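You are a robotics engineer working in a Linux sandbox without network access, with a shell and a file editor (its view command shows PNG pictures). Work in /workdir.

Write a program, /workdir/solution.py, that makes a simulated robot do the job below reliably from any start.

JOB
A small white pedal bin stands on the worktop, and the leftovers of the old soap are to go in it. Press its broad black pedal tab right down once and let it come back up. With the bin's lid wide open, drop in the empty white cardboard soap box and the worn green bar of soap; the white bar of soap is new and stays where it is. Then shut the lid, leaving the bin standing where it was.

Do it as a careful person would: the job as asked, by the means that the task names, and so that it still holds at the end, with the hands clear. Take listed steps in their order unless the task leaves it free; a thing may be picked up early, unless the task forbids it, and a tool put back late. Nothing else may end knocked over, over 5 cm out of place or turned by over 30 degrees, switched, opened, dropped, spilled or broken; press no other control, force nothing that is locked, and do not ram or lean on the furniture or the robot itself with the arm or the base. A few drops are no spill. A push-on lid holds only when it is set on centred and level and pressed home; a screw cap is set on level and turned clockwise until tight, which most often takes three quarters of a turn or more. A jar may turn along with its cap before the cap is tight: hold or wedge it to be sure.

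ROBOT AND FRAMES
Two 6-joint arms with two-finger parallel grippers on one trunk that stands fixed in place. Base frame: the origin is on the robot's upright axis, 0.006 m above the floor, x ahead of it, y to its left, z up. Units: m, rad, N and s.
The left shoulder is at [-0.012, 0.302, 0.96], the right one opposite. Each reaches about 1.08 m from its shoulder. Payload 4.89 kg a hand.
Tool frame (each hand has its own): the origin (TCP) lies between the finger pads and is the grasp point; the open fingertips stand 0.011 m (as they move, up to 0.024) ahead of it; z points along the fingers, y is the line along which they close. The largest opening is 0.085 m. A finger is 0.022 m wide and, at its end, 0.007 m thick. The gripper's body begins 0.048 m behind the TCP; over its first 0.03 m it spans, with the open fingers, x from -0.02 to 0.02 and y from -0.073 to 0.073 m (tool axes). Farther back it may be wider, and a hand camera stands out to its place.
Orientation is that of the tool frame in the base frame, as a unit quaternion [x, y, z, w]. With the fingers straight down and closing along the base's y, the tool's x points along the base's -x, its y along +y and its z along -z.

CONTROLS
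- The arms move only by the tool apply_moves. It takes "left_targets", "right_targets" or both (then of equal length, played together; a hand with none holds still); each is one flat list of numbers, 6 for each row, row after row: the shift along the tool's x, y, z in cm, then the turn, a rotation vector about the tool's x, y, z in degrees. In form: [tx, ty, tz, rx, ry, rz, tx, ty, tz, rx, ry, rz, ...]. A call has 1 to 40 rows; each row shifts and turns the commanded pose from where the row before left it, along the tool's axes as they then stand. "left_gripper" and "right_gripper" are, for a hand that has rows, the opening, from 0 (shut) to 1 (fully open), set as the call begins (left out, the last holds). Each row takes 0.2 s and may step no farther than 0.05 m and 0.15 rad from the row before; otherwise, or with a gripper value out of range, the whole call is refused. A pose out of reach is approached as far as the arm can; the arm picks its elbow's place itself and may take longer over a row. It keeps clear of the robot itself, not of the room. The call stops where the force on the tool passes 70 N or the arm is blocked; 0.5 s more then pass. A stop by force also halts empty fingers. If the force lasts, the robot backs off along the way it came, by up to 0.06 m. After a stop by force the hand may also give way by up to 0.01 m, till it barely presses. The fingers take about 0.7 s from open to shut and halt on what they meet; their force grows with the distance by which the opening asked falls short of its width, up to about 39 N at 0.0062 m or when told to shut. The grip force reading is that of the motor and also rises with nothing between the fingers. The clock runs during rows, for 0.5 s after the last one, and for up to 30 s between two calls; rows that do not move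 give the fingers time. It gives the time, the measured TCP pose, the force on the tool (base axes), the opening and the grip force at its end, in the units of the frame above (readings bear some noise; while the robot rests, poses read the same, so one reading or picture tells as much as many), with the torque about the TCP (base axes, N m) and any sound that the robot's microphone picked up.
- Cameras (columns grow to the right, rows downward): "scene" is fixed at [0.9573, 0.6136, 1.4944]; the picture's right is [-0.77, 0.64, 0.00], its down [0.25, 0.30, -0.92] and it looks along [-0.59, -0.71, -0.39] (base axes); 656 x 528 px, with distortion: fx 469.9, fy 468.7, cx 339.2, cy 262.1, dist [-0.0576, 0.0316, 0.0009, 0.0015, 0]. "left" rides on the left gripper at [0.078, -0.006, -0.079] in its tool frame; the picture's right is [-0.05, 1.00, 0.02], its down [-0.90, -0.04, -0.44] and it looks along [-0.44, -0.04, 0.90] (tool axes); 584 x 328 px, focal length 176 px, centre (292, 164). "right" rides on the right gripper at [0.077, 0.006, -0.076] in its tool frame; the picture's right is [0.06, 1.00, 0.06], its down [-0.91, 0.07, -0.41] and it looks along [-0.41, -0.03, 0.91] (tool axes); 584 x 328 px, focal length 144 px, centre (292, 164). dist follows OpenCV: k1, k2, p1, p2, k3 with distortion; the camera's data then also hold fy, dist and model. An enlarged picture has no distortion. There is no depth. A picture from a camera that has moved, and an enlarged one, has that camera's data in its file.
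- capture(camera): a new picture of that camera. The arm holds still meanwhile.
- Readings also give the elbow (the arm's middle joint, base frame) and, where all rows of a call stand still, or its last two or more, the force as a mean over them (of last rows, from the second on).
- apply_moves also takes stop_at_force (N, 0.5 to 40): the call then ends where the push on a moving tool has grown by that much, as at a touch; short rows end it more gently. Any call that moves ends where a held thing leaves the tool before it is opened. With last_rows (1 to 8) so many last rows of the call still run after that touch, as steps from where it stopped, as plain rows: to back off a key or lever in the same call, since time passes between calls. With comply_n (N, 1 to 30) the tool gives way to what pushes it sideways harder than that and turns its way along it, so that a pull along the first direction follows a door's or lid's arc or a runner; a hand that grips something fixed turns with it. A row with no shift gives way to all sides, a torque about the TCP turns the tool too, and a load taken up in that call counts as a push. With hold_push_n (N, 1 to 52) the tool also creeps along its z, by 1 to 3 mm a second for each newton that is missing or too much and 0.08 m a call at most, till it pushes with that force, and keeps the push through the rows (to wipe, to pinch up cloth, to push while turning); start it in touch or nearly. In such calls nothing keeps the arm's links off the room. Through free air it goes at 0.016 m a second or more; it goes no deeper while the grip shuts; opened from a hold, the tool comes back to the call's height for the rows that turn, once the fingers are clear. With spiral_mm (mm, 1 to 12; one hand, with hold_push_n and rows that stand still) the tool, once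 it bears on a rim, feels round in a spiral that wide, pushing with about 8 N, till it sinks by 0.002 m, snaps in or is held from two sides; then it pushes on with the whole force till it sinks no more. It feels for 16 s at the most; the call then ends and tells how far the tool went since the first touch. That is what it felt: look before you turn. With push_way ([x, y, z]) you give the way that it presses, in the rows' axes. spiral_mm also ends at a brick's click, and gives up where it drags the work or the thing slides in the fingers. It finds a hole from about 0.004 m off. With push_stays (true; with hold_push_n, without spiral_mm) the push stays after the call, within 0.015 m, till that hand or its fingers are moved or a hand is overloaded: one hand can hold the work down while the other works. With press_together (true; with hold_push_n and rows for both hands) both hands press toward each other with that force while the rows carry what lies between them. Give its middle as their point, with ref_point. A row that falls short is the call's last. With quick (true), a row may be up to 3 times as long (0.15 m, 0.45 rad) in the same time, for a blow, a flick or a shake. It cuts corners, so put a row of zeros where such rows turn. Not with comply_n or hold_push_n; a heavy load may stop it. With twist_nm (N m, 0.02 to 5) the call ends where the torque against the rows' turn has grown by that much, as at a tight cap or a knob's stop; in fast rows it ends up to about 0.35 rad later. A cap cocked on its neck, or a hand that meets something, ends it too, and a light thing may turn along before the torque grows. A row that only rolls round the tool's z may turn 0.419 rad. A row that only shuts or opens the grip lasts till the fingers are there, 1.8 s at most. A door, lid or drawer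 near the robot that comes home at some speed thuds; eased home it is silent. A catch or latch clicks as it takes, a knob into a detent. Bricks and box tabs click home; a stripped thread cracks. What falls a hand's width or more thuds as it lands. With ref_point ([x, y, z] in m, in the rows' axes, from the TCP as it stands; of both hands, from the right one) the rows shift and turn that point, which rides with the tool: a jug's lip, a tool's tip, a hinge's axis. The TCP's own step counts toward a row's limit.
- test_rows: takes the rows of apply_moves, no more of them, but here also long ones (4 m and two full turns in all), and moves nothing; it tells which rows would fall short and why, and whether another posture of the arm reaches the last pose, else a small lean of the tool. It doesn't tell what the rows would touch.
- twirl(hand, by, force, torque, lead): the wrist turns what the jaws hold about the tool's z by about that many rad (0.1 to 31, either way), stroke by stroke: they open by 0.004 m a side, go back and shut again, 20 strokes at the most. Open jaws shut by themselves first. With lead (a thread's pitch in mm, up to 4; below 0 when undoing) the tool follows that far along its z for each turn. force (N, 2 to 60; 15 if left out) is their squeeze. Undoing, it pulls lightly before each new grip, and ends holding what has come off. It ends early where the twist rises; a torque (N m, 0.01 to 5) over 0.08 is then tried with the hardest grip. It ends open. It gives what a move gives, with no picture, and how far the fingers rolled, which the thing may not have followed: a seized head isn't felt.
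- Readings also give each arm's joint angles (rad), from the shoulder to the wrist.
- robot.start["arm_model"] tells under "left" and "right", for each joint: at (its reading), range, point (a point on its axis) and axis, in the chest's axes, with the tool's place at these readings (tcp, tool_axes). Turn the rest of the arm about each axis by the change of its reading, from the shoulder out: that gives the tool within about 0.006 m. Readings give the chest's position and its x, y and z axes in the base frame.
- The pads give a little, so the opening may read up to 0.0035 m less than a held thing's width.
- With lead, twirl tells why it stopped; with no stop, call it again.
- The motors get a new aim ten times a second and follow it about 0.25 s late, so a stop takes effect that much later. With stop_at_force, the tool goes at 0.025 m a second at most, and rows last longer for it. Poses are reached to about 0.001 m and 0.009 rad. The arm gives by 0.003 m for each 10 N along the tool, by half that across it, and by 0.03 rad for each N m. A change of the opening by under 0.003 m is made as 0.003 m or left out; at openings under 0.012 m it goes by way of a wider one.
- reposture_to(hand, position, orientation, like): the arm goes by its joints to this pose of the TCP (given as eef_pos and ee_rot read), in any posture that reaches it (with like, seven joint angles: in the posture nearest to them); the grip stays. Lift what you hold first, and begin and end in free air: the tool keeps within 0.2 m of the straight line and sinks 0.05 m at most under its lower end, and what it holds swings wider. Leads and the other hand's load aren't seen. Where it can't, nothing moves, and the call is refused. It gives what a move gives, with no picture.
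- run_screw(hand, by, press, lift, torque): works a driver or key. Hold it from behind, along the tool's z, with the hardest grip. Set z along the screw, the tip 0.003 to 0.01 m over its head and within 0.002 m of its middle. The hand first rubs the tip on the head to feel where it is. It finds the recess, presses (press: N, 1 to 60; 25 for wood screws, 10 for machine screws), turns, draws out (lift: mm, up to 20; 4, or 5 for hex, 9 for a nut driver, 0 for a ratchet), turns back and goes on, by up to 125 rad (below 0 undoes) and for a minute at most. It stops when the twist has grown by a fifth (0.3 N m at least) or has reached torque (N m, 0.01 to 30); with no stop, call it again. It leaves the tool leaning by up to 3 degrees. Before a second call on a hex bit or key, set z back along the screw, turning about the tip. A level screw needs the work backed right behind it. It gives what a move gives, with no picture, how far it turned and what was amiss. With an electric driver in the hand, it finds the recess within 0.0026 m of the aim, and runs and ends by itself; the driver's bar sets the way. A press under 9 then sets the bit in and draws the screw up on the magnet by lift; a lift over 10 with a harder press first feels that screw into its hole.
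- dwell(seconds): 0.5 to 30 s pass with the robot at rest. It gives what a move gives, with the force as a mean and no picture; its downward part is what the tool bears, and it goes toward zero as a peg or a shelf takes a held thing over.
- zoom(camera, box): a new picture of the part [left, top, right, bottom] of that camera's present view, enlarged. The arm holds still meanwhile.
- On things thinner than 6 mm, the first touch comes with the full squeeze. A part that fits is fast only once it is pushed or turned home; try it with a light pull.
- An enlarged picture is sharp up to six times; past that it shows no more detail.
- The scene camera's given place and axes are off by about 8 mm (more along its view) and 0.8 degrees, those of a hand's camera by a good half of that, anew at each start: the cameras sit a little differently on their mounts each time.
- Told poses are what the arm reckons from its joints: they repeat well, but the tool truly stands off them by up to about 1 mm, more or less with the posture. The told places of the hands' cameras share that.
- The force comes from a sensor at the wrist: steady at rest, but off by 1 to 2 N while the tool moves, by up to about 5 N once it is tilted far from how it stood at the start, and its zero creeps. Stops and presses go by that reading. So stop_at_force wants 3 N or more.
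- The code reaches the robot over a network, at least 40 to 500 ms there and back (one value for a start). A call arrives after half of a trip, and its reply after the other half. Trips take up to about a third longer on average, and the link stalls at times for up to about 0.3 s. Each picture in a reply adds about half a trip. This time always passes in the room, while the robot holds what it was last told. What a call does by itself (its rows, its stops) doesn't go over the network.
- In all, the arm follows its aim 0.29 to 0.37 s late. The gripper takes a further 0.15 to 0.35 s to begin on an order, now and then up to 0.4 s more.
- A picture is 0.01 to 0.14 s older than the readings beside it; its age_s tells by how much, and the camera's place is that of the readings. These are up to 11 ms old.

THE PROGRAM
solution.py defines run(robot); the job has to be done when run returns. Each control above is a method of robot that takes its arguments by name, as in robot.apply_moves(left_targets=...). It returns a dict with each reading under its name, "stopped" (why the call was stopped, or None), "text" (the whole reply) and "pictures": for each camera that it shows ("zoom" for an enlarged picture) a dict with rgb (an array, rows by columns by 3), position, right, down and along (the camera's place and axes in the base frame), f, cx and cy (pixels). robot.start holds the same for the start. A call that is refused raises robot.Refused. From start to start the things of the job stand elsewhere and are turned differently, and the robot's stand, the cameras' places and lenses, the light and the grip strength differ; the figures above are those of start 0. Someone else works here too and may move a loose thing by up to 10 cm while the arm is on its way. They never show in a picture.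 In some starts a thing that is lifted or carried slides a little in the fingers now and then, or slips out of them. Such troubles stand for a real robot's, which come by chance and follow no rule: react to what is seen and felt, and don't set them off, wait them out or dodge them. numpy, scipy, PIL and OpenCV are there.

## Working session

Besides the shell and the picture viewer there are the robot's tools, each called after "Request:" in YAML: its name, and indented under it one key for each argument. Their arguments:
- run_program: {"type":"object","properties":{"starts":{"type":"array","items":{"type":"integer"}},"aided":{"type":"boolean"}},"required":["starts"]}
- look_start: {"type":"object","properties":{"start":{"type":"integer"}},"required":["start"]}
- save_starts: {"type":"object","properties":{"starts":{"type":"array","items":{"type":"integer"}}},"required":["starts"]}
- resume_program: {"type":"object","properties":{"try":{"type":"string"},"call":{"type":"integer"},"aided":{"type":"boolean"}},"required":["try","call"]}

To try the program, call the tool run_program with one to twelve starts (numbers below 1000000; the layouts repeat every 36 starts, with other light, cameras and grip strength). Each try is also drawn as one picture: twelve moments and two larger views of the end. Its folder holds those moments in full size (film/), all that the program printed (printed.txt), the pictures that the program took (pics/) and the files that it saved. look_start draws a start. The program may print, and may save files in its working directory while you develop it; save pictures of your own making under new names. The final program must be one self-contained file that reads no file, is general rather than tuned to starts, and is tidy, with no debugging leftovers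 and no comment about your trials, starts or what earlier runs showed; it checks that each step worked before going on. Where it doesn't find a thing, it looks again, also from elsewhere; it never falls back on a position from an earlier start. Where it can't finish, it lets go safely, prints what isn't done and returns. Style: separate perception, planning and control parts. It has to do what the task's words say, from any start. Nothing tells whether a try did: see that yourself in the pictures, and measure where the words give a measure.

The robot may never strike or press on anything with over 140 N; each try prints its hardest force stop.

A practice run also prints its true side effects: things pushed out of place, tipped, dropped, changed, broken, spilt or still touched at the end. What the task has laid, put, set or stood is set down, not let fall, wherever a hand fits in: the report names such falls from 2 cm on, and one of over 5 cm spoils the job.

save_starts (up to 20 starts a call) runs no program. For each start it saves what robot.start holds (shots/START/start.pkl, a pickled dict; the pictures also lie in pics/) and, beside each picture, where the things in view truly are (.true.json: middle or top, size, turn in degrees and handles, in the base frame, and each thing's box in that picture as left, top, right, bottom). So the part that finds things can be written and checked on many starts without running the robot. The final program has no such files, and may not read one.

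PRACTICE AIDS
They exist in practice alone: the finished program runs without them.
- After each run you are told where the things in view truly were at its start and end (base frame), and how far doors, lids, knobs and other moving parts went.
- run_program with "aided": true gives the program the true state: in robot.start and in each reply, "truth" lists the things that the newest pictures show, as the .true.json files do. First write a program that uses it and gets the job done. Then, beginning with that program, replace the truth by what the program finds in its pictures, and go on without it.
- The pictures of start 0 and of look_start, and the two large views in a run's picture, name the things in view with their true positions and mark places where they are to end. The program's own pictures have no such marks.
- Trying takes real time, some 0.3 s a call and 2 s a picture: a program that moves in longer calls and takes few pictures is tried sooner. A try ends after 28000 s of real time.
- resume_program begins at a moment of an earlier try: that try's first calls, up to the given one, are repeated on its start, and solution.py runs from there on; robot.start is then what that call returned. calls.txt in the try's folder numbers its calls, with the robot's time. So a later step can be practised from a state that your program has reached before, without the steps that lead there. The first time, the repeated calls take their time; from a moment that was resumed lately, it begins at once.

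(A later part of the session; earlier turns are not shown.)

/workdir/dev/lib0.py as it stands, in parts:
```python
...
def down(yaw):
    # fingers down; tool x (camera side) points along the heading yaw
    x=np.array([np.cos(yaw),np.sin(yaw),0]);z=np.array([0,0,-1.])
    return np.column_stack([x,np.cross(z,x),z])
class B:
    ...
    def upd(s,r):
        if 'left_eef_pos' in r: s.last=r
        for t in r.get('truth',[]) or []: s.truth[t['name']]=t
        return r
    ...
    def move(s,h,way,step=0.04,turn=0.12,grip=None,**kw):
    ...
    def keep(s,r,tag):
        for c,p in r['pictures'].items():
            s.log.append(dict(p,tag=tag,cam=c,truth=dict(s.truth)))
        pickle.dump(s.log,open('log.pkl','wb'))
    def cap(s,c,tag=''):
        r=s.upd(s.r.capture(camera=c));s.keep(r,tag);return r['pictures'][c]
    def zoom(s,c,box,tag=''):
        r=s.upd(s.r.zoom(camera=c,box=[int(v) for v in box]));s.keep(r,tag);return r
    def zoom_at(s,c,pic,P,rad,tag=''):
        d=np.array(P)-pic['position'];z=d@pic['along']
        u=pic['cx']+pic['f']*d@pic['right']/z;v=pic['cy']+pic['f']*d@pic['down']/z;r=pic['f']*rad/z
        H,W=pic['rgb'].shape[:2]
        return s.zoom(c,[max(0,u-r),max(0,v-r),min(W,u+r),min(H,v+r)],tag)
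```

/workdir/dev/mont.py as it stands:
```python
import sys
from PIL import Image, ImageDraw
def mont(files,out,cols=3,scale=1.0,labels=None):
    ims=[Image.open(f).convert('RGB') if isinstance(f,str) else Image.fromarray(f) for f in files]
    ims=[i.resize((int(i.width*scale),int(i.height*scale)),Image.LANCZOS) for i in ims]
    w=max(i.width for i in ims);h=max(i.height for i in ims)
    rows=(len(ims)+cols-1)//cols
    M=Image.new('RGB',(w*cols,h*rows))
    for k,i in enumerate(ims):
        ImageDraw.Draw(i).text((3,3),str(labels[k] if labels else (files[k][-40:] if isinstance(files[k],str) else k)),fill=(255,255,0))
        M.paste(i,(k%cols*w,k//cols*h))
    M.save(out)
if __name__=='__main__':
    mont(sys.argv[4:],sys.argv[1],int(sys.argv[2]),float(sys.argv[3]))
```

```bash
cd /workdir; cut -c1-130 runs/003_start7/printed.txt; ls runs/003_start7/pics/*png; python3 dev/mont.py dev/m1.png 4 0.75 $(ls runs/003_start7/pics/*png | tail -n +4)
```

```text
move left t 5.4 [0.4726, 0.0137, 0.993] err [-0.0003  0.      0.    ] F [0.1, -0.5, -0.3] w 0.0 32.3 stop None q [0.384, 0.152, 0.
move left t 8.1 [0.4662, -0.0236, 0.9119] err [-0.0002 -0.0004 -0.0004] F [1.0, -0.2, 0.1] w 0.0 32.5 stop None q [0.454, 0.3, 0.0
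move left t 9.5 [0.4659, -0.0227, 0.91] err [-0.0005  0.0005 -0.0003] F [-0.1, -0.3, -0.1] w 0.0 32.0 stop None q [0.449, 0.302, 0
   pedal -0.0 lid -0.0 bin [0.443, -0.158, 0.946] 0 0]]
move left t 11.9 [0.4672, -0.0239, 0.9084] err [ 0.0008 -0.0007  0.0001] F [0.2, 0.1, 1.0] w 0.0 32.5 stop None q [0.454, 0.309, 0
   pedal -0.0 lid -0.0 bin [0.443, -0.158, 0.946] 0 0]]
move left t 14.2 [0.466, -0.023, 0.9064] err [-0.0004  0.0002  0.0001] F [0.3, -0.6, 0.3] w 0.0 32.1 stop None q [0.454, 0.309, 0.
   pedal -0.0 lid -0.0 bin [0.443, -0.158, 0.946] 0 0]]
move left t 16.6 [0.4665, -0.0225, 0.9039] err [ 0.0001  0.0007 -0.0004] F [1.3, -0.1, -0.2] w 0.0 31.0 stop None q [0.45, 0.311, 
   pedal 0.0 lid -0.0 bin [0.443, -0.158, 0.946] 0 0]]
   pedal 0.0 lid -0.0 bin [0.443, -0.158, 0.946] 0 0]]
move left t 19.3 [0.4667, -0.0227, 0.9038] err [0.0003 0.0005 0.0015] F [1.6, 1.8, 5.2] w 0.0 30.9 stop None q [0.45, 0.314, 0.0, 
   pedal 0.0 lid -0.0 bin [0.443, -0.158, 0.946] 0 001, 1.0]]
move left t 21.6 [0.4667, -0.0227, 0.9037] err [0.0003 0.0005 0.0034] F [-1.2, 4.3, 12.4] w 0.0 30.7 stop None q [0.45, 0.314, 0.0
   pedal 0.0 lid 0.0 bin [0.443, -0.158, 0.946] 0 02, 0.0001, 1.0]]
move left t 24.0 [0.4668, -0.0228, 0.8992] err [0.0004 0.0004 0.0009] F [-0.9, 7.1, 14.6] w 0.0 31.1 stop None q [0.452, 0.321, 0.
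   pedal 1.4 lid 15.0 bin [0.443, -0.158, 0.946] 0 02, 0.0002, 1.0]]
move left t 26.3 [0.4666, -0.0228, 0.8963] err [0.0002 0.0004 0.    ] F [-0.3, 7.0, 13.5] w 0.0 30.4 stop None q [0.452, 0.326, 0.
   pedal 2.2 lid 23.3 bin [0.443, -0.158, 0.946] 0 02, 0.0002, 1.0]]
   pedal 2.2 lid 23.4 bin [0.443, -0.158, 0.946] 0 02, 0.0002, 1.0]]
move left t 29.0 [0.4666, -0.023, 0.8948] err [0.0002 0.0002 0.0005] F [-1.2, 6.9, 13.3] w 0.0 30.9 stop None q [0.454, 0.326, 0.0
   pedal 2.7 lid 28.5 bin [0.443, -0.158, 0.946] 0 02, 0.0002, 1.0]]
move left t 31.4 [0.4668, -0.0234, 0.8932] err [ 0.0004 -0.0002  0.0009] F [-0.7, 6.6, 12.3] w 0.0 31.0 stop None q [0.452, 0.332,
   pedal 3.0 lid 31.7 bin [0.443, -0.158, 0.946] 0 02, 0.0002, 1.0]]
move left t 33.7 [0.4668, -0.0232, 0.8906] err [0.0004 0.     0.0003] F [2.0, 6.8, 11.6] w 0.0 31.2 stop None q [0.452, 0.335, 0.0
   pedal 3.9 lid 41.2 bin [0.443, -0.158, 0.946] 0 01, 0.0001, 1.0]]
heard: click
move left t 36.4 [0.4668, -0.0237, 0.8882] err [ 0.0004 -0.0005 -0.0001] F [1.3, 4.4, 9.9] w 0.0 30.8 stop None q [0.452, 0.34, 0.
   pedal 4.5 lid 47.2 bin [0.443, -0.158, 0.946] 0 01, 0.0001, 1.0]]
   pedal 4.5 lid 47.2 bin [0.443, -0.158, 0.946] 0 01, 0.0001, 1.0]]
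move left t 39.1 [0.4665, -0.0237, 0.8859] err [ 0.0001 -0.0005 -0.0004] F [2.6, 2.2, 9.0] w 0.0 30.8 stop None q [0.454, 0.342, 0
   pedal 5.0 lid 53.0 bin [0.443, -0.158, 0.946] 0 001, 1.0]]
move left t 41.5 [0.4667, -0.024, 0.8837] err [ 0.0003 -0.0008 -0.0006] F [2.2, 0.7, 8.0] w 0.0 30.9 stop None q [0.452, 0.347, 0.
   pedal 5.8 lid 60.7 bin [0.443, -0.158, 0.946] 0 0]]
move left t 44.0 [0.4659, -0.0234, 0.8827] err [-0.0005 -0.0002  0.0004] F [3.4, -0.7, 7.6] w 0.0 31.2 stop None q [0.45, 0.347, 0
   pedal 6.1 lid 63.8 bin [0.443, -0.158, 0.946] 0 0]]
move left t 46.3 [0.4658, -0.0238, 0.8808] err [-0.0006 -0.0006  0.0005] F [0.9, -1.2, 8.0] w 0.0 30.7 stop None q [0.45, 0.351, 0
   pedal 6.5 lid 68.2 bin [0.443, -0.158, 0.946] 0 0.0, 1.0]]
   pedal 6.5 lid 68.2 bin [0.443, -0.158, 0.946] 0 0.0, 1.0]]
move left t 49.0 [0.4656, -0.0238, 0.8807] err [-0.0008 -0.0006  0.0024] F [-2.5, -3.1, 13.5] w 0.0 30.7 stop None q [0.452, 0.351
   pedal 6.5 lid 68.2 bin [0.443, -0.158, 0.946] 0 3, -0.0001, 1.0]]
move left t 51.4 [0.4663, -0.0239, 0.8805] err [-0.0001 -0.0007  0.0042] F [-7.7, -2.6, 25.7] w 0.0 31.0 stop None q [0.454, 0.354
   pedal 6.5 lid 68.2 bin [0.442, -0.158, 0.947] 0 0.0, 1.0]]
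move left t 53.8 [0.4674, -0.0228, 0.879] err [0.001  0.0004 0.0047] F [-5.3, -1.6, 34.9] w 0.0 31.1 stop None q [0.449, 0.356, 0.
   pedal 6.5 lid 68.2 bin [0.442, -0.153, 0.95] 2 0.0, 1.0]]
move left t 56.3 [0.4681, -0.0205, 0.8713] err [ 0.0017  0.0027 -0.001 ] F [2.0, 2.5, 30.7] w 0.0 30.8 stop None q [0.45, 0.367, 0
   pedal 6.5 lid 68.2 bin [0.445, -0.132, 0.964] 12 04, 0.0001, 1.0]]
   pedal 6.5 lid 68.2 bin [0.445, -0.132, 0.964] 12 04, 0.0001, 1.0]]
   pedal 6.5 lid 68.2 bin [0.445, -0.132, 0.964] 12 04, 0.0001, 1.0]]
move left t 61.8 [0.4646, -0.0239, 0.8985] err [-0.0018 -0.0007 -0.0138] F [-0.1, -0.1, -0.5] w 0.0 31.0 stop None q [0.454, 0.321
   pedal 1.6 lid 46.9 bin [0.44, -0.158, 0.946] 0 0]]
move left t 63.3 [0.4727, 0.0129, 0.9931] err [-0.0002 -0.0008  0.0001] F [0.4, -0.6, -0.4] w 0.0 32.7 stop None q [0.386, 0.154, 
   pedal -0.0 lid -0.0 bin [0.44, -0.158, 0.946] 0 0]]
heard: thud
   pedal -0.0 lid -0.0 bin [0.44, -0.158, 0.946] 0 0]]
runs/003_start7/pics/000_left.png
runs/003_start7/pics/000_right.png
runs/003_start7/pics/000_scene.png
runs/003_start7/pics/003_left.png
runs/003_start7/pics/004_zoom.png
runs/003_start7/pics/006_zoom.png
runs/003_start7/pics/017_zoom.png
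runs/003_start7/pics/028_zoom.png
runs/003_start7/pics/039_zoom.png
runs/003_start7/pics/049_zoom.png
runs/003_start7/pics/060_zoom.png
runs/003_start7/pics/061_zoom.png
runs/003_start7/pics/062_left.png
runs/003_start7/pics/068_zoom.png
runs/003_start7/pics/069_right.png
```

View /workdir/dev/m1.png

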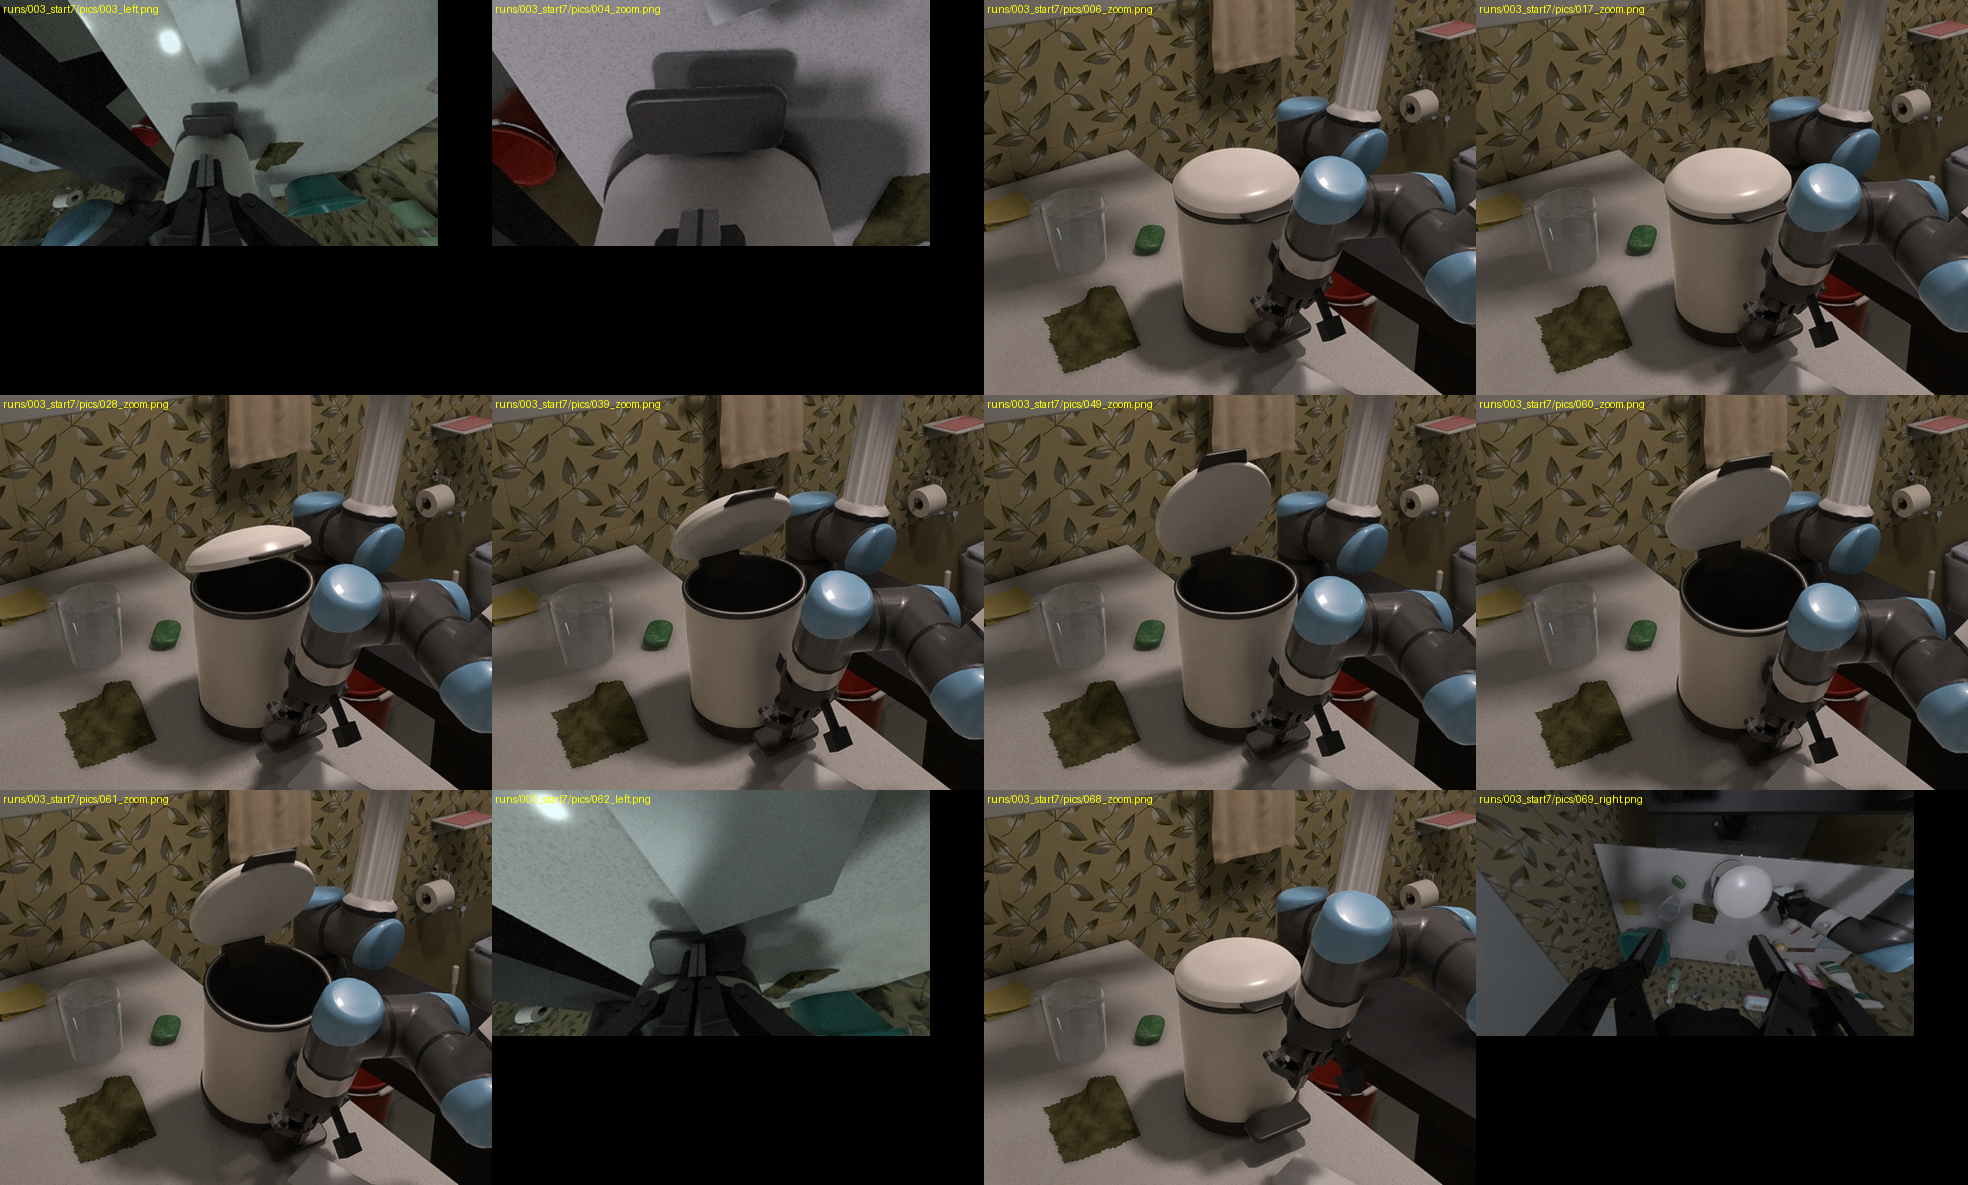

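```bash
cd /workdir; cat dev/lib0.py > solution.py; cat >> solution.py <<'E'
def run(robot):
    b=B(robot);T=b.truth
    c=np.array(T['pedal bin']['centre']);h=np.array(T['pedal']['handles'][0])
    a=np.radians(T['pedal bin']['yaw']-90);u=np.array([np.cos(a),np.sin(a),0]);v=np.cross([0,0,1],u)
    sc=robot.start['pictures']['scene']
    R=Rot.from_rotvec(v*np.radians(15)).as_matrix()@down(a)
    tip=h+u*0.005
    P=tip-R[:,2]*0.024
    def st(): print('   t',b.last['time_s'],'pedal',T['pedal']['now'],'lid',T['pedal bin lid']['now'],'bin',T['pedal bin']['centre'],T['pedal bin']['tilt'],b.last.get('heard'))
    b.move('left',[(P-R[:,2]*0.1+[0,0,0.3],R),(P-R[:,2]*0.1,R)],grip=0)
    b.move('left',[(P+[0,0,0.012],R)],step=0.02)
    for step in [0.005,0.01,0.015,0.04]:
        r=b.move('left',[(P+[0,0,-0.019],R)],step=step);st()
        for k in range(2):b.upd(robot.dwell(seconds=0.5));st()
        b.move('left',[(P+[0,0,0.012],R)]);st()
        for k in range(5):b.upd(robot.dwell(seconds=0.5));st()
    b.zoom_at('scene',sc,c+[0,0,0.08],0.3);st()
E
```

```text
(no output)
```

Request:
run_program:
  starts: [7]
  aided: true

```text
start 7: the program ran to its end; ended at 53 s after 39 calls; force stops 0; side effects: none; picture: runs/004_start7/film.png
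truly, at the start (base frame, m): pedal middle [0.464, -0.04, 0.873], turned to -0.0 degrees (shut 0.0, open 6.0); pedal bin lid middle [0.443, -0.157, 1.077], turned to -0.0 degrees (shut 0.0, open 94.0); empty soap box middle [0.498, 0.086, 0.857], turned 102.0 degrees; pedal bin middle [0.443, -0.158, 0.946], turned 170.0 degrees; bar of soap middle [0.462, -0.418, 0.845], turned 49.0 degrees
truly, at the end (base frame, m): pedal middle [0.464, -0.04, 0.873], turned to -0.0 degrees (shut 0.0, open 6.0); pedal bin lid middle [0.443, -0.157, 1.077], turned to -0.0 degrees (shut 0.0, open 94.0); empty soap box middle [0.498, 0.086, 0.857], turned 102.0 degrees; pedal bin middle [0.442, -0.158, 0.946], turned 170.0 degrees; bar of soap middle [0.462, -0.418, 0.845], turned 49.0 degrees; wiping rag middle [0.649, -0.272, 0.839], its own corners [[0.726, -0.207, 0.835], [0.699, -0.351, 0.837], [0.668, -0.351, 0.835], [0.71, -0.212, 0.843]], 54% lying open; bar of soap middle [0.681, 0.222, 0.848], turned -113.0 degrees; soap dish middle [0.833, 0.087, 0.846], turned -43.0 degrees; toothbrush middle [0.703, 0.309, 0.842], turned 146.0 degrees; lid middle [0.841, 0.217, 0.882], turned -145.0 degrees
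truly, parts that move: pedal turns from 0 (shut) to 6 (open) degrees: -0 at the start, -0 to 5 on the way, -0 at the end; pedal bin lid turns from 0 (shut) to 94 (open) degrees: -0 at the start, -0 to 52.4 on the way, -0 at the end; left wash counter cupboard door turns from 0 (shut) to 94 (open) degrees: 0 at the start, 0 to 0 on the way, 0 at the end
l 4.9 lid 51.1 bin [0.443, -0.158, 0.946] 0 None
move left t 24.5 [0.466, -0.0257, 0.9087] err [ 0.0001  0.0003 -0.0045] F [0.5, -0.3, -1.0] w 0.0 31.9 stop None q [0.506, 0.321, 0.0, 1.873, 2.278, 1.325, -1.232] [] None
   t 24.5 pedal -0.0 lid 24.9 bin [0.443, -0.158, 0.946] 0 None
   t 25.8 pedal -0.0 lid -0.0 bin [0.443, -0.158, 0.946] 0 thud
   t 27.0 pedal -0.0 lid -0.0 bin [0.443, -0.158, 0.946] 0 None
   t 28.2 pedal -0.0 lid -0.0 bin [0.443, -0.158, 0.946] 0 None
   t 29.4 pedal -0.0 lid -0.0 bin [0.443, -0.158, 0.946] 0 None
   t 30.7 pedal -0.0 lid -0.0 bin [0.443, -0.158, 0.946] 0 None
move left t 32.0 [0.4661, -0.0258, 0.8887] err [0.0002 0.0002 0.0065] F [-2.9, 0.5, 14.5] w 0.0 31.2 stop None q [0.506, 0.349, 0.0, 1.902, 2.342, 1.323, -1.232] [] None
   t 32.0 pedal 4.1 lid 43.0 bin [0.443, -0.158, 0.946] 0 click
   t 33.2 pedal 5.0 lid 52.2 bin [0.443, -0.158, 0.946] 0 None
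   t 34.5 pedal 5.0 lid 52.4 bin [0.443, -0.158, 0.946] 0 None
move left t 35.6 [0.4663, -0.0258, 0.9093] err [ 0.0004  0.0002 -0.0039] F [-0.3, 0.1, -0.7] w 0.0 32.5 stop None q [0.506, 0.319, 0.0, 1.874, 2.281, 1.326, -1.222] [] None
   t 35.6 pedal -0.0 lid 26.5 bin [0.443, -0.158, 0.946] 0 None
   t 36.8 pedal -0.0 lid -0.0 bin [0.443, -0.158, 0.946] 0 thud
   t 38.0 pedal -0.0 lid -0.0 bin [0.443, -0.158, 0.946] 0 None
   t 39.3 pedal -0.0 lid -0.0 bin [0.443, -0.158, 0.946] 0 None
   t 40.5 pedal -0.0 lid -0.0 bin [0.443, -0.158, 0.946] 0 None
   t 41.7 pedal -0.0 lid -0.0 bin [0.443, -0.158, 0.946] 0 None
move left t 43.1 [0.4664, -0.0258, 0.8883] err [0.0005 0.0002 0.0061] F [1.3, 0.5, 13.0] w 0.0 30.9 stop None q [0.504, 0.349, 0.0, 1.902, 2.346, 1.321, -1.23] [] None
   t 43.1 pedal 4.3 lid 44.9 bin [0.442, -0.158, 0.946] 0 click
   t 44.3 pedal 4.9 lid 51.3 bin [0.442, -0.158, 0.946] 0 None
   t 45.5 pedal 4.9 lid 51.6 bin [0.442, -0.158, 0.946] 0 None
move left t 46.7 [0.4652, -0.0262, 0.9095] err [-0.0007 -0.0002 -0.0037] F [0.1, 0.3, -0.4] w 0.0 31.8 stop None q [0.508, 0.319, 0.0, 1.874, 2.278, 1.325, -1.222] [] None
   t 46.7 pedal -0.0 lid 26.1 bin [0.442, -0.158, 0.946] 0 None
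   t 47.9 pedal -0.0 lid -0.0 bin [0.442, -0.158, 0.946] 0 thud
   t 49.1 pedal -0.0 lid -0.0 bin [0.442, -0.158, 0.946] 0 None
   t 50.4 pedal -0.0 lid -0.0 bin [0.442, -0.158, 0.946] 0 None
   t 51.6 pedal -0.0 lid -0.0 bin [0.442, -0.158, 0.946] 0 None
   t 52.9 pedal -0.0 lid -0.0 bin [0.442, -0.158, 0.946] 0 None
   t 52.9 pedal -0.0 lid -0.0 bin [0.442, -0.158, 0.946] 0 None
```

```bash
cd /workdir; cut -c1-130 runs/004_start7/printed.txt
```

```text
move left t 5.4 [0.4701, 0.0003, 0.9983] err [-0.0003  0.0008  0.0005] F [0.0, -0.7, 0.1] w 0.0 32.3 stop None q [0.459, 0.18, 0.0
move left t 7.4 [0.466, -0.0256, 0.9127] err [ 0.0001  0.0004 -0.0005] F [-0.5, 0.1, 0.6] w 0.0 31.9 stop None q [0.506, 0.314, 0.
move left t 9.7 [0.4667, -0.0254, 0.8878] err [0.0008 0.0006 0.0056] F [-1.0, 3.0, 12.4] w 0.0 31.1 stop None q [0.506, 0.353, 0.0
   t 9.7 pedal 4.4 lid 45.9 bin [0.443, -0.158, 0.946] 0 click
   t 10.9 pedal 4.8 lid 50.6 bin [0.443, -0.158, 0.946] 0 None
   t 12.1 pedal 4.8 lid 50.7 bin [0.443, -0.158, 0.946] 0 None
move left t 13.3 [0.4653, -0.0265, 0.9091] err [-0.0006 -0.0005 -0.0041] F [0.4, -0.5, -0.5] w 0.0 32.3 stop None q [0.508, 0.319,
   t 13.3 pedal -0.0 lid 23.3 bin [0.443, -0.158, 0.946] 0 None
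   t 14.5 pedal -0.0 lid -0.0 bin [0.443, -0.158, 0.946] 0 thud
   t 15.7 pedal -0.0 lid -0.0 bin [0.443, -0.158, 0.946] 0 None
   t 17.0 pedal -0.0 lid -0.0 bin [0.443, -0.158, 0.946] 0 None
   t 18.2 pedal -0.0 lid -0.0 bin [0.443, -0.158, 0.946] 0 None
   t 19.4 pedal -0.0 lid -0.0 bin [0.443, -0.158, 0.946] 0 None
move left t 20.9 [0.466, -0.0259, 0.8886] err [0.0001 0.0001 0.0064] F [-2.9, 0.5, 13.6] w 0.0 31.0 stop None q [0.506, 0.349, 0.0
   t 20.9 pedal 4.1 lid 43.4 bin [0.443, -0.158, 0.946] 0 click
   t 22.2 pedal 4.8 lid 50.8 bin [0.443, -0.158, 0.946] 0 None
   t 23.4 pedal 4.9 lid 51.1 bin [0.443, -0.158, 0.946] 0 None
move left t 24.5 [0.466, -0.0257, 0.9087] err [ 0.0001  0.0003 -0.0045] F [0.5, -0.3, -1.0] w 0.0 31.9 stop None q [0.506, 0.321, 
   t 24.5 pedal -0.0 lid 24.9 bin [0.443, -0.158, 0.946] 0 None
   t 25.8 pedal -0.0 lid -0.0 bin [0.443, -0.158, 0.946] 0 thud
   t 27.0 pedal -0.0 lid -0.0 bin [0.443, -0.158, 0.946] 0 None
   t 28.2 pedal -0.0 lid -0.0 bin [0.443, -0.158, 0.946] 0 None
   t 29.4 pedal -0.0 lid -0.0 bin [0.443, -0.158, 0.946] 0 None
   t 30.7 pedal -0.0 lid -0.0 bin [0.443, -0.158, 0.946] 0 None
move left t 32.0 [0.4661, -0.0258, 0.8887] err [0.0002 0.0002 0.0065] F [-2.9, 0.5, 14.5] w 0.0 31.2 stop None q [0.506, 0.349, 0.
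   t 32.0 pedal 4.1 lid 43.0 bin [0.443, -0.158, 0.946] 0 click
   t 33.2 pedal 5.0 lid 52.2 bin [0.443, -0.158, 0.946] 0 None
   t 34.5 pedal 5.0 lid 52.4 bin [0.443, -0.158, 0.946] 0 None
move left t 35.6 [0.4663, -0.0258, 0.9093] err [ 0.0004  0.0002 -0.0039] F [-0.3, 0.1, -0.7] w 0.0 32.5 stop None q [0.506, 0.319,
   t 35.6 pedal -0.0 lid 26.5 bin [0.443, -0.158, 0.946] 0 None
   t 36.8 pedal -0.0 lid -0.0 bin [0.443, -0.158, 0.946] 0 thud
   t 38.0 pedal -0.0 lid -0.0 bin [0.443, -0.158, 0.946] 0 None
   t 39.3 pedal -0.0 lid -0.0 bin [0.443, -0.158, 0.946] 0 None
   t 40.5 pedal -0.0 lid -0.0 bin [0.443, -0.158, 0.946] 0 None
   t 41.7 pedal -0.0 lid -0.0 bin [0.443, -0.158, 0.946] 0 None
move left t 43.1 [0.4664, -0.0258, 0.8883] err [0.0005 0.0002 0.0061] F [1.3, 0.5, 13.0] w 0.0 30.9 stop None q [0.504, 0.349, 0.0
   t 43.1 pedal 4.3 lid 44.9 bin [0.442, -0.158, 0.946] 0 click
   t 44.3 pedal 4.9 lid 51.3 bin [0.442, -0.158, 0.946] 0 None
   t 45.5 pedal 4.9 lid 51.6 bin [0.442, -0.158, 0.946] 0 None
move left t 46.7 [0.4652, -0.0262, 0.9095] err [-0.0007 -0.0002 -0.0037] F [0.1, 0.3, -0.4] w 0.0 31.8 stop None q [0.508, 0.319, 
   t 46.7 pedal -0.0 lid 26.1 bin [0.442, -0.158, 0.946] 0 None
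   t 47.9 pedal -0.0 lid -0.0 bin [0.442, -0.158, 0.946] 0 thud
   t 49.1 pedal -0.0 lid -0.0 bin [0.442, -0.158, 0.946] 0 None
   t 50.4 pedal -0.0 lid -0.0 bin [0.442, -0.158, 0.946] 0 None
   t 51.6 pedal -0.0 lid -0.0 bin [0.442, -0.158, 0.946] 0 None
   t 52.9 pedal -0.0 lid -0.0 bin [0.442, -0.158, 0.946] 0 None
   t 52.9 pedal -0.0 lid -0.0 bin [0.442, -0.158, 0.946] 0 None
```

```bash
cd /workdir; sed -e "s/^            print('move'.*/            pass/" dev/lib0.py > solution.py; cat >> solution.py <<'E'
def zoom_pts(b,c,pic,P,tag):
    d=np.array(P)-pic['position'];z=d@pic['along']
    u=pic['cx']+pic['f']*d@pic['right']/z;v=pic['cy']+pic['f']*d@pic['down']/z
    H,W=pic['rgb'].shape[:2]
    return b.zoom(c,[max(0,u.min()),max(0,v.min()),min(W,u.max()),min(H,v.max())],tag)
def run(robot):
    b=B(robot);T=b.truth
    b.keep(robot.start,'start')
    b.move('left',[([0.58,0.30,1.36],down(np.pi))]);b.move('right',[([0.58,-0.32,1.36],down(np.pi))])
    P={}
    for h,s in (('left',1),('right',-1)):
        P[h]=p=b.cap(h,'survey_'+h)
        c=np.array(T['pedal bin']['centre'])
        zoom_pts(b,h,p,[[x,s*y,0.84] for x in (0.32,0.78) for y in (0,0.65)],'tile_'+h)
        zoom_pts(b,h,p,[c+[0.15*np.cos(a),0.15*np.sin(a),z] for a in np.arange(8)*np.pi/4 for z in (-0.11,0.12)],'bin_'+h)
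    bx=np.array(T['empty soap box']['centre'])
    so=np.array([t for t in robot.start['truth'] if t['name']=='bar of soap'][0]['centre'])
    b.move('left',[(bx+[0.03,0.03,0.28],down(np.pi))])
    p=b.cap('left','near_left');b.zoom_at('left',p,bx,0.11,'box')
    b.move('right',[(so+[0.03,-0.03,0.28],down(np.pi))])
    p=b.cap('right','near_right');b.zoom_at('right',p,so,0.11,'soap')
    R=Rot.from_rotvec([0,-0.9,0]).as_matrix()@down(np.pi)
    b.move('left',[([0.55,0.25,1.3],down(np.pi)),([0.62,0.25,1.3],R)]);b.cap('left','wall_left')
    b.move('right',[([0.55,-0.25,1.3],down(np.pi)),([0.62,-0.25,1.3],R)]);b.cap('right','wall_right')
E
```

```text
(no output)
```

Request:
run_program:
  starts: [1,2,4,5,7,9,13,14]
  aided: true

```text
start 1: the program ran to its end; ended at 17 s after 18 calls; force stops 0; side effects: none; picture: runs/005_start1/film.png
truly, at the start (base frame, m): pedal middle [0.352, -0.072, 0.876], turned to -0.0 degrees (shut 0.0, open 6.0); pedal bin lid middle [0.469, -0.09, 1.08], turned to -0.0 degrees (shut 0.0, open 94.0); empty soap box middle [0.42, 0.259, 0.86], turned 82.0 degrees; pedal bin middle [0.471, -0.09, 0.949], turned -99.0 degrees; bar of soap middle [0.374, -0.485, 0.848], turned 59.0 degrees
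truly, at the end (base frame, m): pedal middle [0.352, -0.072, 0.876], turned to -0.0 degrees (shut 0.0, open 6.0); pedal bin lid middle [0.469, -0.09, 1.08], turned to -0.0 degrees (shut 0.0, open 94.0); empty soap box middle [0.42, 0.259, 0.86], turned 82.0 degrees; pedal bin middle [0.471, -0.09, 0.949], turned -99.0 degrees; bar of soap middle [0.374, -0.485, 0.848], turned 59.0 degrees
truly, parts that move: pedal turns from 0 (shut) to 6 (open) degrees: -0 at the start, -0 to -0 on the way, -0 at the end; pedal bin lid turns from 0 (shut) to 94 (open) degrees: -0 at the start, -0 to -0 on the way, -0 at the end

start 2: the program ran to its end; ended at 24 s after 18 calls; force stops 0; side effects: none; picture: runs/005_start2/film.png
truly, at the start (base frame, m): pedal middle [0.506, -0.055, 0.875], turned to -0.0 degrees (shut 0.0, open 6.0); pedal bin lid middle [0.581, 0.037, 1.079], turned to -0.0 degrees (shut 0.0, open 94.0); empty soap box middle [0.515, 0.264, 0.86], turned -141.0 degrees; pedal bin middle [0.582, 0.038, 0.949], turned -39.0 degrees; bar of soap middle [0.593, -0.447, 0.847], turned -14.0 degrees
truly, at the end (base frame, m): pedal middle [0.506, -0.055, 0.875], turned to -0.0 degrees (shut 0.0, open 6.0); pedal bin lid middle [0.581, 0.037, 1.079], turned to -0.0 degrees (shut 0.0, open 94.0); empty soap box middle [0.515, 0.264, 0.86], turned -141.0 degrees; pedal bin middle [0.582, 0.038, 0.949], turned -39.0 degrees; bar of soap middle [0.593, -0.447, 0.847], turned -14.0 degrees; measuring jug middle [0.706, -0.405, 0.899], turned -72.0 degrees
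truly, parts that move: pedal turns from 0 (shut) to 6 (open) degrees: -0 at the start, -0 to -0 on the way, -0 at the end; pedal bin lid turns from 0 (shut) to 94 (open) degrees: -0 at the start, -0 to -0 on the way, -0 at the end

start 4: the program ran to its end; ended at 21 s after 18 calls; force stops 0; side effects: none; picture: runs/005_start4/film.png
truly, at the start (base frame, m): pedal middle [0.553, 0.031, 0.888], turned to -0.0 degrees (shut 0.0, open 6.0); pedal bin lid middle [0.665, 0.07, 1.092], turned to -0.0 degrees (shut 0.0, open 94.0); empty soap box middle [0.551, 0.536, 0.872], turned -114.0 degrees; pedal bin middle [0.666, 0.07, 0.961], turned -71.0 degrees; bar of soap middle [0.55, -0.194, 0.86], turned 178.0 degrees
truly, at the end (base frame, m): pedal middle [0.553, 0.031, 0.888], turned to -0.0 degrees (shut 0.0, open 6.0); pedal bin lid middle [0.665, 0.07, 1.092], turned to -0.0 degrees (shut 0.0, open 94.0); empty soap box middle [0.551, 0.536, 0.872], turned -114.0 degrees; pedal bin middle [0.666, 0.07, 0.961], turned -71.0 degrees; bar of soap middle [0.55, -0.194, 0.86], turned 178.0 degrees; measuring jug middle [0.759, -0.319, 0.911], turned -57.0 degrees
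truly, parts that move: pedal turns from 0 (shut) to 6 (open) degrees: -0 at the start, -0 to -0 on the way, -0 at the end; pedal bin lid turns from 0 (shut) to 94 (open) degrees: -0 at the start, -0 to -0 on the way, -0 at the end

start 5: the program ran to its end; ended at 20 s after 18 calls; force stops 0; side effects: none; picture: runs/005_start5/film.png
truly, at the start (base frame, m): pedal middle [0.603, 0.135, 0.879], turned to -0.0 degrees (shut 0.0, open 6.0); pedal bin lid middle [0.689, 0.053, 1.083], turned to -0.0 degrees (shut 0.0, open 94.0); empty soap box middle [0.458, 0.378, 0.863], turned -154.0 degrees; pedal bin middle [0.69, 0.052, 0.952], turned -134.0 degrees; bar of soap middle [0.438, -0.118, 0.851], turned 50.0 degrees
truly, at the end (base frame, m): pedal middle [0.603, 0.135, 0.879], turned to -0.0 degrees (shut 0.0, open 6.0); pedal bin lid middle [0.689, 0.053, 1.083], turned to -0.0 degrees (shut 0.0, open 94.0); empty soap box middle [0.458, 0.378, 0.863], turned -154.0 degrees; pedal bin middle [0.69, 0.052, 0.952], turned -134.0 degrees; bar of soap middle [0.438, -0.118, 0.851], turned 50.0 degrees
truly, parts that move: pedal turns from 0 (shut) to 6 (open) degrees: -0 at the start, -0 to -0 on the way, -0 at the end; pedal bin lid turns from 0 (shut) to 94 (open) degrees: -0 at the start, -0 to -0 on the way, -0 at the end

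start 7: the program ran to its end; ended at 21 s after 18 calls; force stops 0; side effects: none; picture: runs/005_start7/film.png
truly, at the start (base frame, m): pedal middle [0.464, -0.04, 0.873], turned to -0.0 degrees (shut 0.0, open 6.0); pedal bin lid middle [0.443, -0.157, 1.077], turned to -0.0 degrees (shut 0.0, open 94.0); empty soap box middle [0.498, 0.086, 0.857], turned 102.0 degrees; pedal bin middle [0.443, -0.158, 0.946], turned 170.0 degrees; bar of soap middle [0.462, -0.418, 0.845], turned 49.0 degrees
truly, at the end (base frame, m): pedal middle [0.464, -0.04, 0.873], turned to -0.0 degrees (shut 0.0, open 6.0); pedal bin lid middle [0.443, -0.157, 1.077], turned to -0.0 degrees (shut 0.0, open 94.0); empty soap box middle [0.498, 0.086, 0.857], turned 102.0 degrees; pedal bin middle [0.443, -0.158, 0.946], turned 170.0 degrees; bar of soap middle [0.462, -0.418, 0.845], turned 49.0 degrees
truly, parts that move: pedal turns from 0 (shut) to 6 (open) degrees: -0 at the start, -0 to -0 on the way, -0 at the end; pedal bin lid turns from 0 (shut) to 94 (open) degrees: -0 at the start, -0 to -0 on the way, -0 at the end

start 9: the program ran to its end; ended at 18 s after 18 calls; force stops 0; side effects: none; picture: runs/005_start9/film.png
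truly, at the start (base frame, m): pedal middle [0.692, 0.143, 0.875], turned to -0.0 degrees (shut 0.0, open 6.0); pedal bin lid middle [0.659, 0.029, 1.079], turned to -0.0 degrees (shut 0.0, open 94.0); empty soap box middle [0.517, 0.351, 0.859], turned 43.0 degrees; pedal bin middle [0.659, 0.027, 0.948], turned 164.0 degrees; bar of soap middle [0.603, -0.375, 0.847], turned 53.0 degrees
truly, at the end (base frame, m): pedal middle [0.692, 0.143, 0.875], turned to -0.0 degrees (shut 0.0, open 6.0); pedal bin lid middle [0.659, 0.029, 1.079], turned to -0.0 degrees (shut 0.0, open 94.0); empty soap box middle [0.517, 0.351, 0.859], turned 43.0 degrees; pedal bin middle [0.659, 0.027, 0.948], turned 164.0 degrees; bar of soap middle [0.603, -0.375, 0.847], turned 53.0 degrees
truly, parts that move: pedal turns from 0 (shut) to 6 (open) degrees: -0 at the start, -0 to -0 on the way, -0 at the end; pedal bin lid turns from 0 (shut) to 94 (open) degrees: -0 at the start, -0 to -0 on the way, -0 at the end

start 13: the program ran to its end; ended at 18 s after 18 calls; force stops 0; side effects: none; picture: runs/005_start13/film.png
truly, at the start (base frame, m): pedal middle [0.784, 0.001, 0.869], turned to -0.0 degrees (shut 0.0, open 6.0); pedal bin lid middle [0.673, 0.045, 1.073], turned to -0.0 degrees (shut 0.0, open 94.0); empty soap box middle [0.467, 0.133, 0.854], turned 90.0 degrees; pedal bin middle [0.672, 0.046, 0.943], turned 68.0 degrees; bar of soap middle [0.421, -0.126, 0.841], turned 36.0 degrees
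truly, at the end (base frame, m): pedal middle [0.784, 0.001, 0.869], turned to -0.0 degrees (shut 0.0, open 6.0); pedal bin lid middle [0.673, 0.045, 1.073], turned to -0.0 degrees (shut 0.0, open 94.0); empty soap box middle [0.467, 0.133, 0.854], turned 90.0 degrees; pedal bin middle [0.672, 0.046, 0.943], turned 68.0 degrees; bar of soap middle [0.421, -0.126, 0.841], turned 36.0 degrees
truly, parts that move: pedal turns from 0 (shut) to 6 (open) degrees: -0 at the start, -0 to -0 on the way, -0 at the end; pedal bin lid turns from 0 (shut) to 94 (open) degrees: -0 at the start, -0 to -0 on the way, -0 at the end

start 14: the program ran to its end; ended at 20 s after 18 calls; force stops 0; side effects: none; picture: runs/005_start14/film.png
truly, at the start (base frame, m): pedal middle [0.755, 0.061, 0.871], turned to -0.0 degrees (shut 0.0, open 6.0); pedal bin lid middle [0.643, 0.021, 1.075], turned to -0.0 degrees (shut 0.0, open 94.0); empty soap box middle [0.481, 0.291, 0.855], turned -31.0 degrees; pedal bin middle [0.642, 0.02, 0.944], turned 110.0 degrees; bar of soap middle [0.481, -0.469, 0.843], turned -72.0 degrees
truly, at the end (base frame, m): pedal middle [0.755, 0.061, 0.871], turned to -0.0 degrees (shut 0.0, open 6.0); pedal bin lid middle [0.643, 0.021, 1.075], turned to -0.0 degrees (shut 0.0, open 94.0); empty soap box middle [0.481, 0.291, 0.855], turned -31.0 degrees; pedal bin middle [0.642, 0.02, 0.944], turned 110.0 degrees; bar of soap middle [0.481, -0.469, 0.843], turned -72.0 degrees; measuring jug middle [0.72, -0.398, 0.894], turned -52.0 degrees
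truly, parts that move: pedal turns from 0 (shut) to 6 (open) degrees: -0 at the start, -0 to -0 on the way, -0 at the end; pedal bin lid turns from 0 (shut) to 94 (open) degrees: -0 at the start, -0 to -0 on the way, -0 at the end
```

```bash
cd /workdir; cat > dev/top.py <<'E'
import pickle,glob,numpy as np,cv2,sys
sys.path.insert(0,'dev');from mont import mont
def proj(p,P):
    d=P-p['position'];z=d@p['along']
    return p['cx']+p['f']*(d@p['right'])/z,p['cy']+p['f']*(d@p['down'])/z
ims=[];lab=[];w=[]
names=set()
for f in sorted(glob.glob('runs/005_*/log.pkl')):
    L={p['tag']:p for p in pickle.load(open(f,'rb'))}
    T=L['wall_right']['truth'];names|=set(T)
    z=T['pedal bin']['foot_top_z'][0]
    X,Y=np.meshgrid(np.arange(1.25,0.25,-0.003),np.arange(0.95,-0.95,-0.003),indexing='ij')
    P=np.stack([X,Y,X*0+z],-1);o={}
    for h in ('left','right'):
        p=L['survey_'+h];u,v=proj(p,P);o[h]=cv2.remap(p['rgb'],u.astype('f4'),v.astype('f4'),cv2.INTER_LINEAR)
    im=np.where((Y>T['pedal bin']['centre'][1])[...,None],o['left'],o['right']).copy()
    for x in np.arange(0.4,1.21,0.2):
        for y in np.arange(-0.8,0.81,0.2):cv2.circle(im,(int((0.95-y)/.003),int((1.25-x)/.003)),1,(255,0,0),-1)
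    ims.append(im);lab.append(f);w.append(L['wall_left']['rgb'])
    print(f[9:-8],{n:t['centre'][:2] for n,t in T.items() if any(k in n for k in('jug','tumbler','glass','shelf','cabinet','dish')) and 'cloth' not in n})
print({n:(T[n]['centre'],T[n].get('size')) for n in T})
mont(ims+w[:4],'dev/m1.png',3,1,lab+lab[:4])
E
python3 dev/top.py
```

```text
start1 {'measuring jug': [0.68, -0.514]}
start13 {}
start14 {'measuring jug': [0.72, -0.398]}
start2 {'measuring jug': [0.706, -0.405]}
start4 {'measuring jug': [0.759, -0.319]}
start5 {'measuring jug': [0.687, -0.459]}
start7 {'soap dish': [0.833, 0.087], 'measuring jug': [0.59, -0.463]}
start9 {'measuring jug': [0.709, -0.438]}
{'pedal': ([0.692, 0.143, 0.875], None), 'pedal bin lid': ([0.659, 0.029, 1.079], None), 'empty soap box': ([0.517, 0.351, 0.859], [0.121, 0.062, 0.047]), 'pedal bin': ([0.659, 0.027, 0.948], [0.19, 0.19, 0.225]), 'bar of soap': ([0.603, -0.375, 0.847], [0.079, 0.051, 0.022]), 'toothbrush': ([0.66, 0.513, 0.844], [0.19, 0.015, 0.017]), 'lid': ([0.887, 0.372, 0.884], [0.072, 0.072, 0.01]), 'body butter jar': ([0.887, 0.372, 0.86], [0.064, 0.064, 0.049]), 'measuring jug': ([0.709, -0.438, 0.898], [0.148, 0.105, 0.125]), 'wiping rag': ([0.701, -0.173, 0.841], None), 'glass cloth': ([0.738, -0.627, 0.839], None), 'washing up bowl': ([0.958, -0.563, 0.896], [0.32, 0.28, 0.12])}
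```

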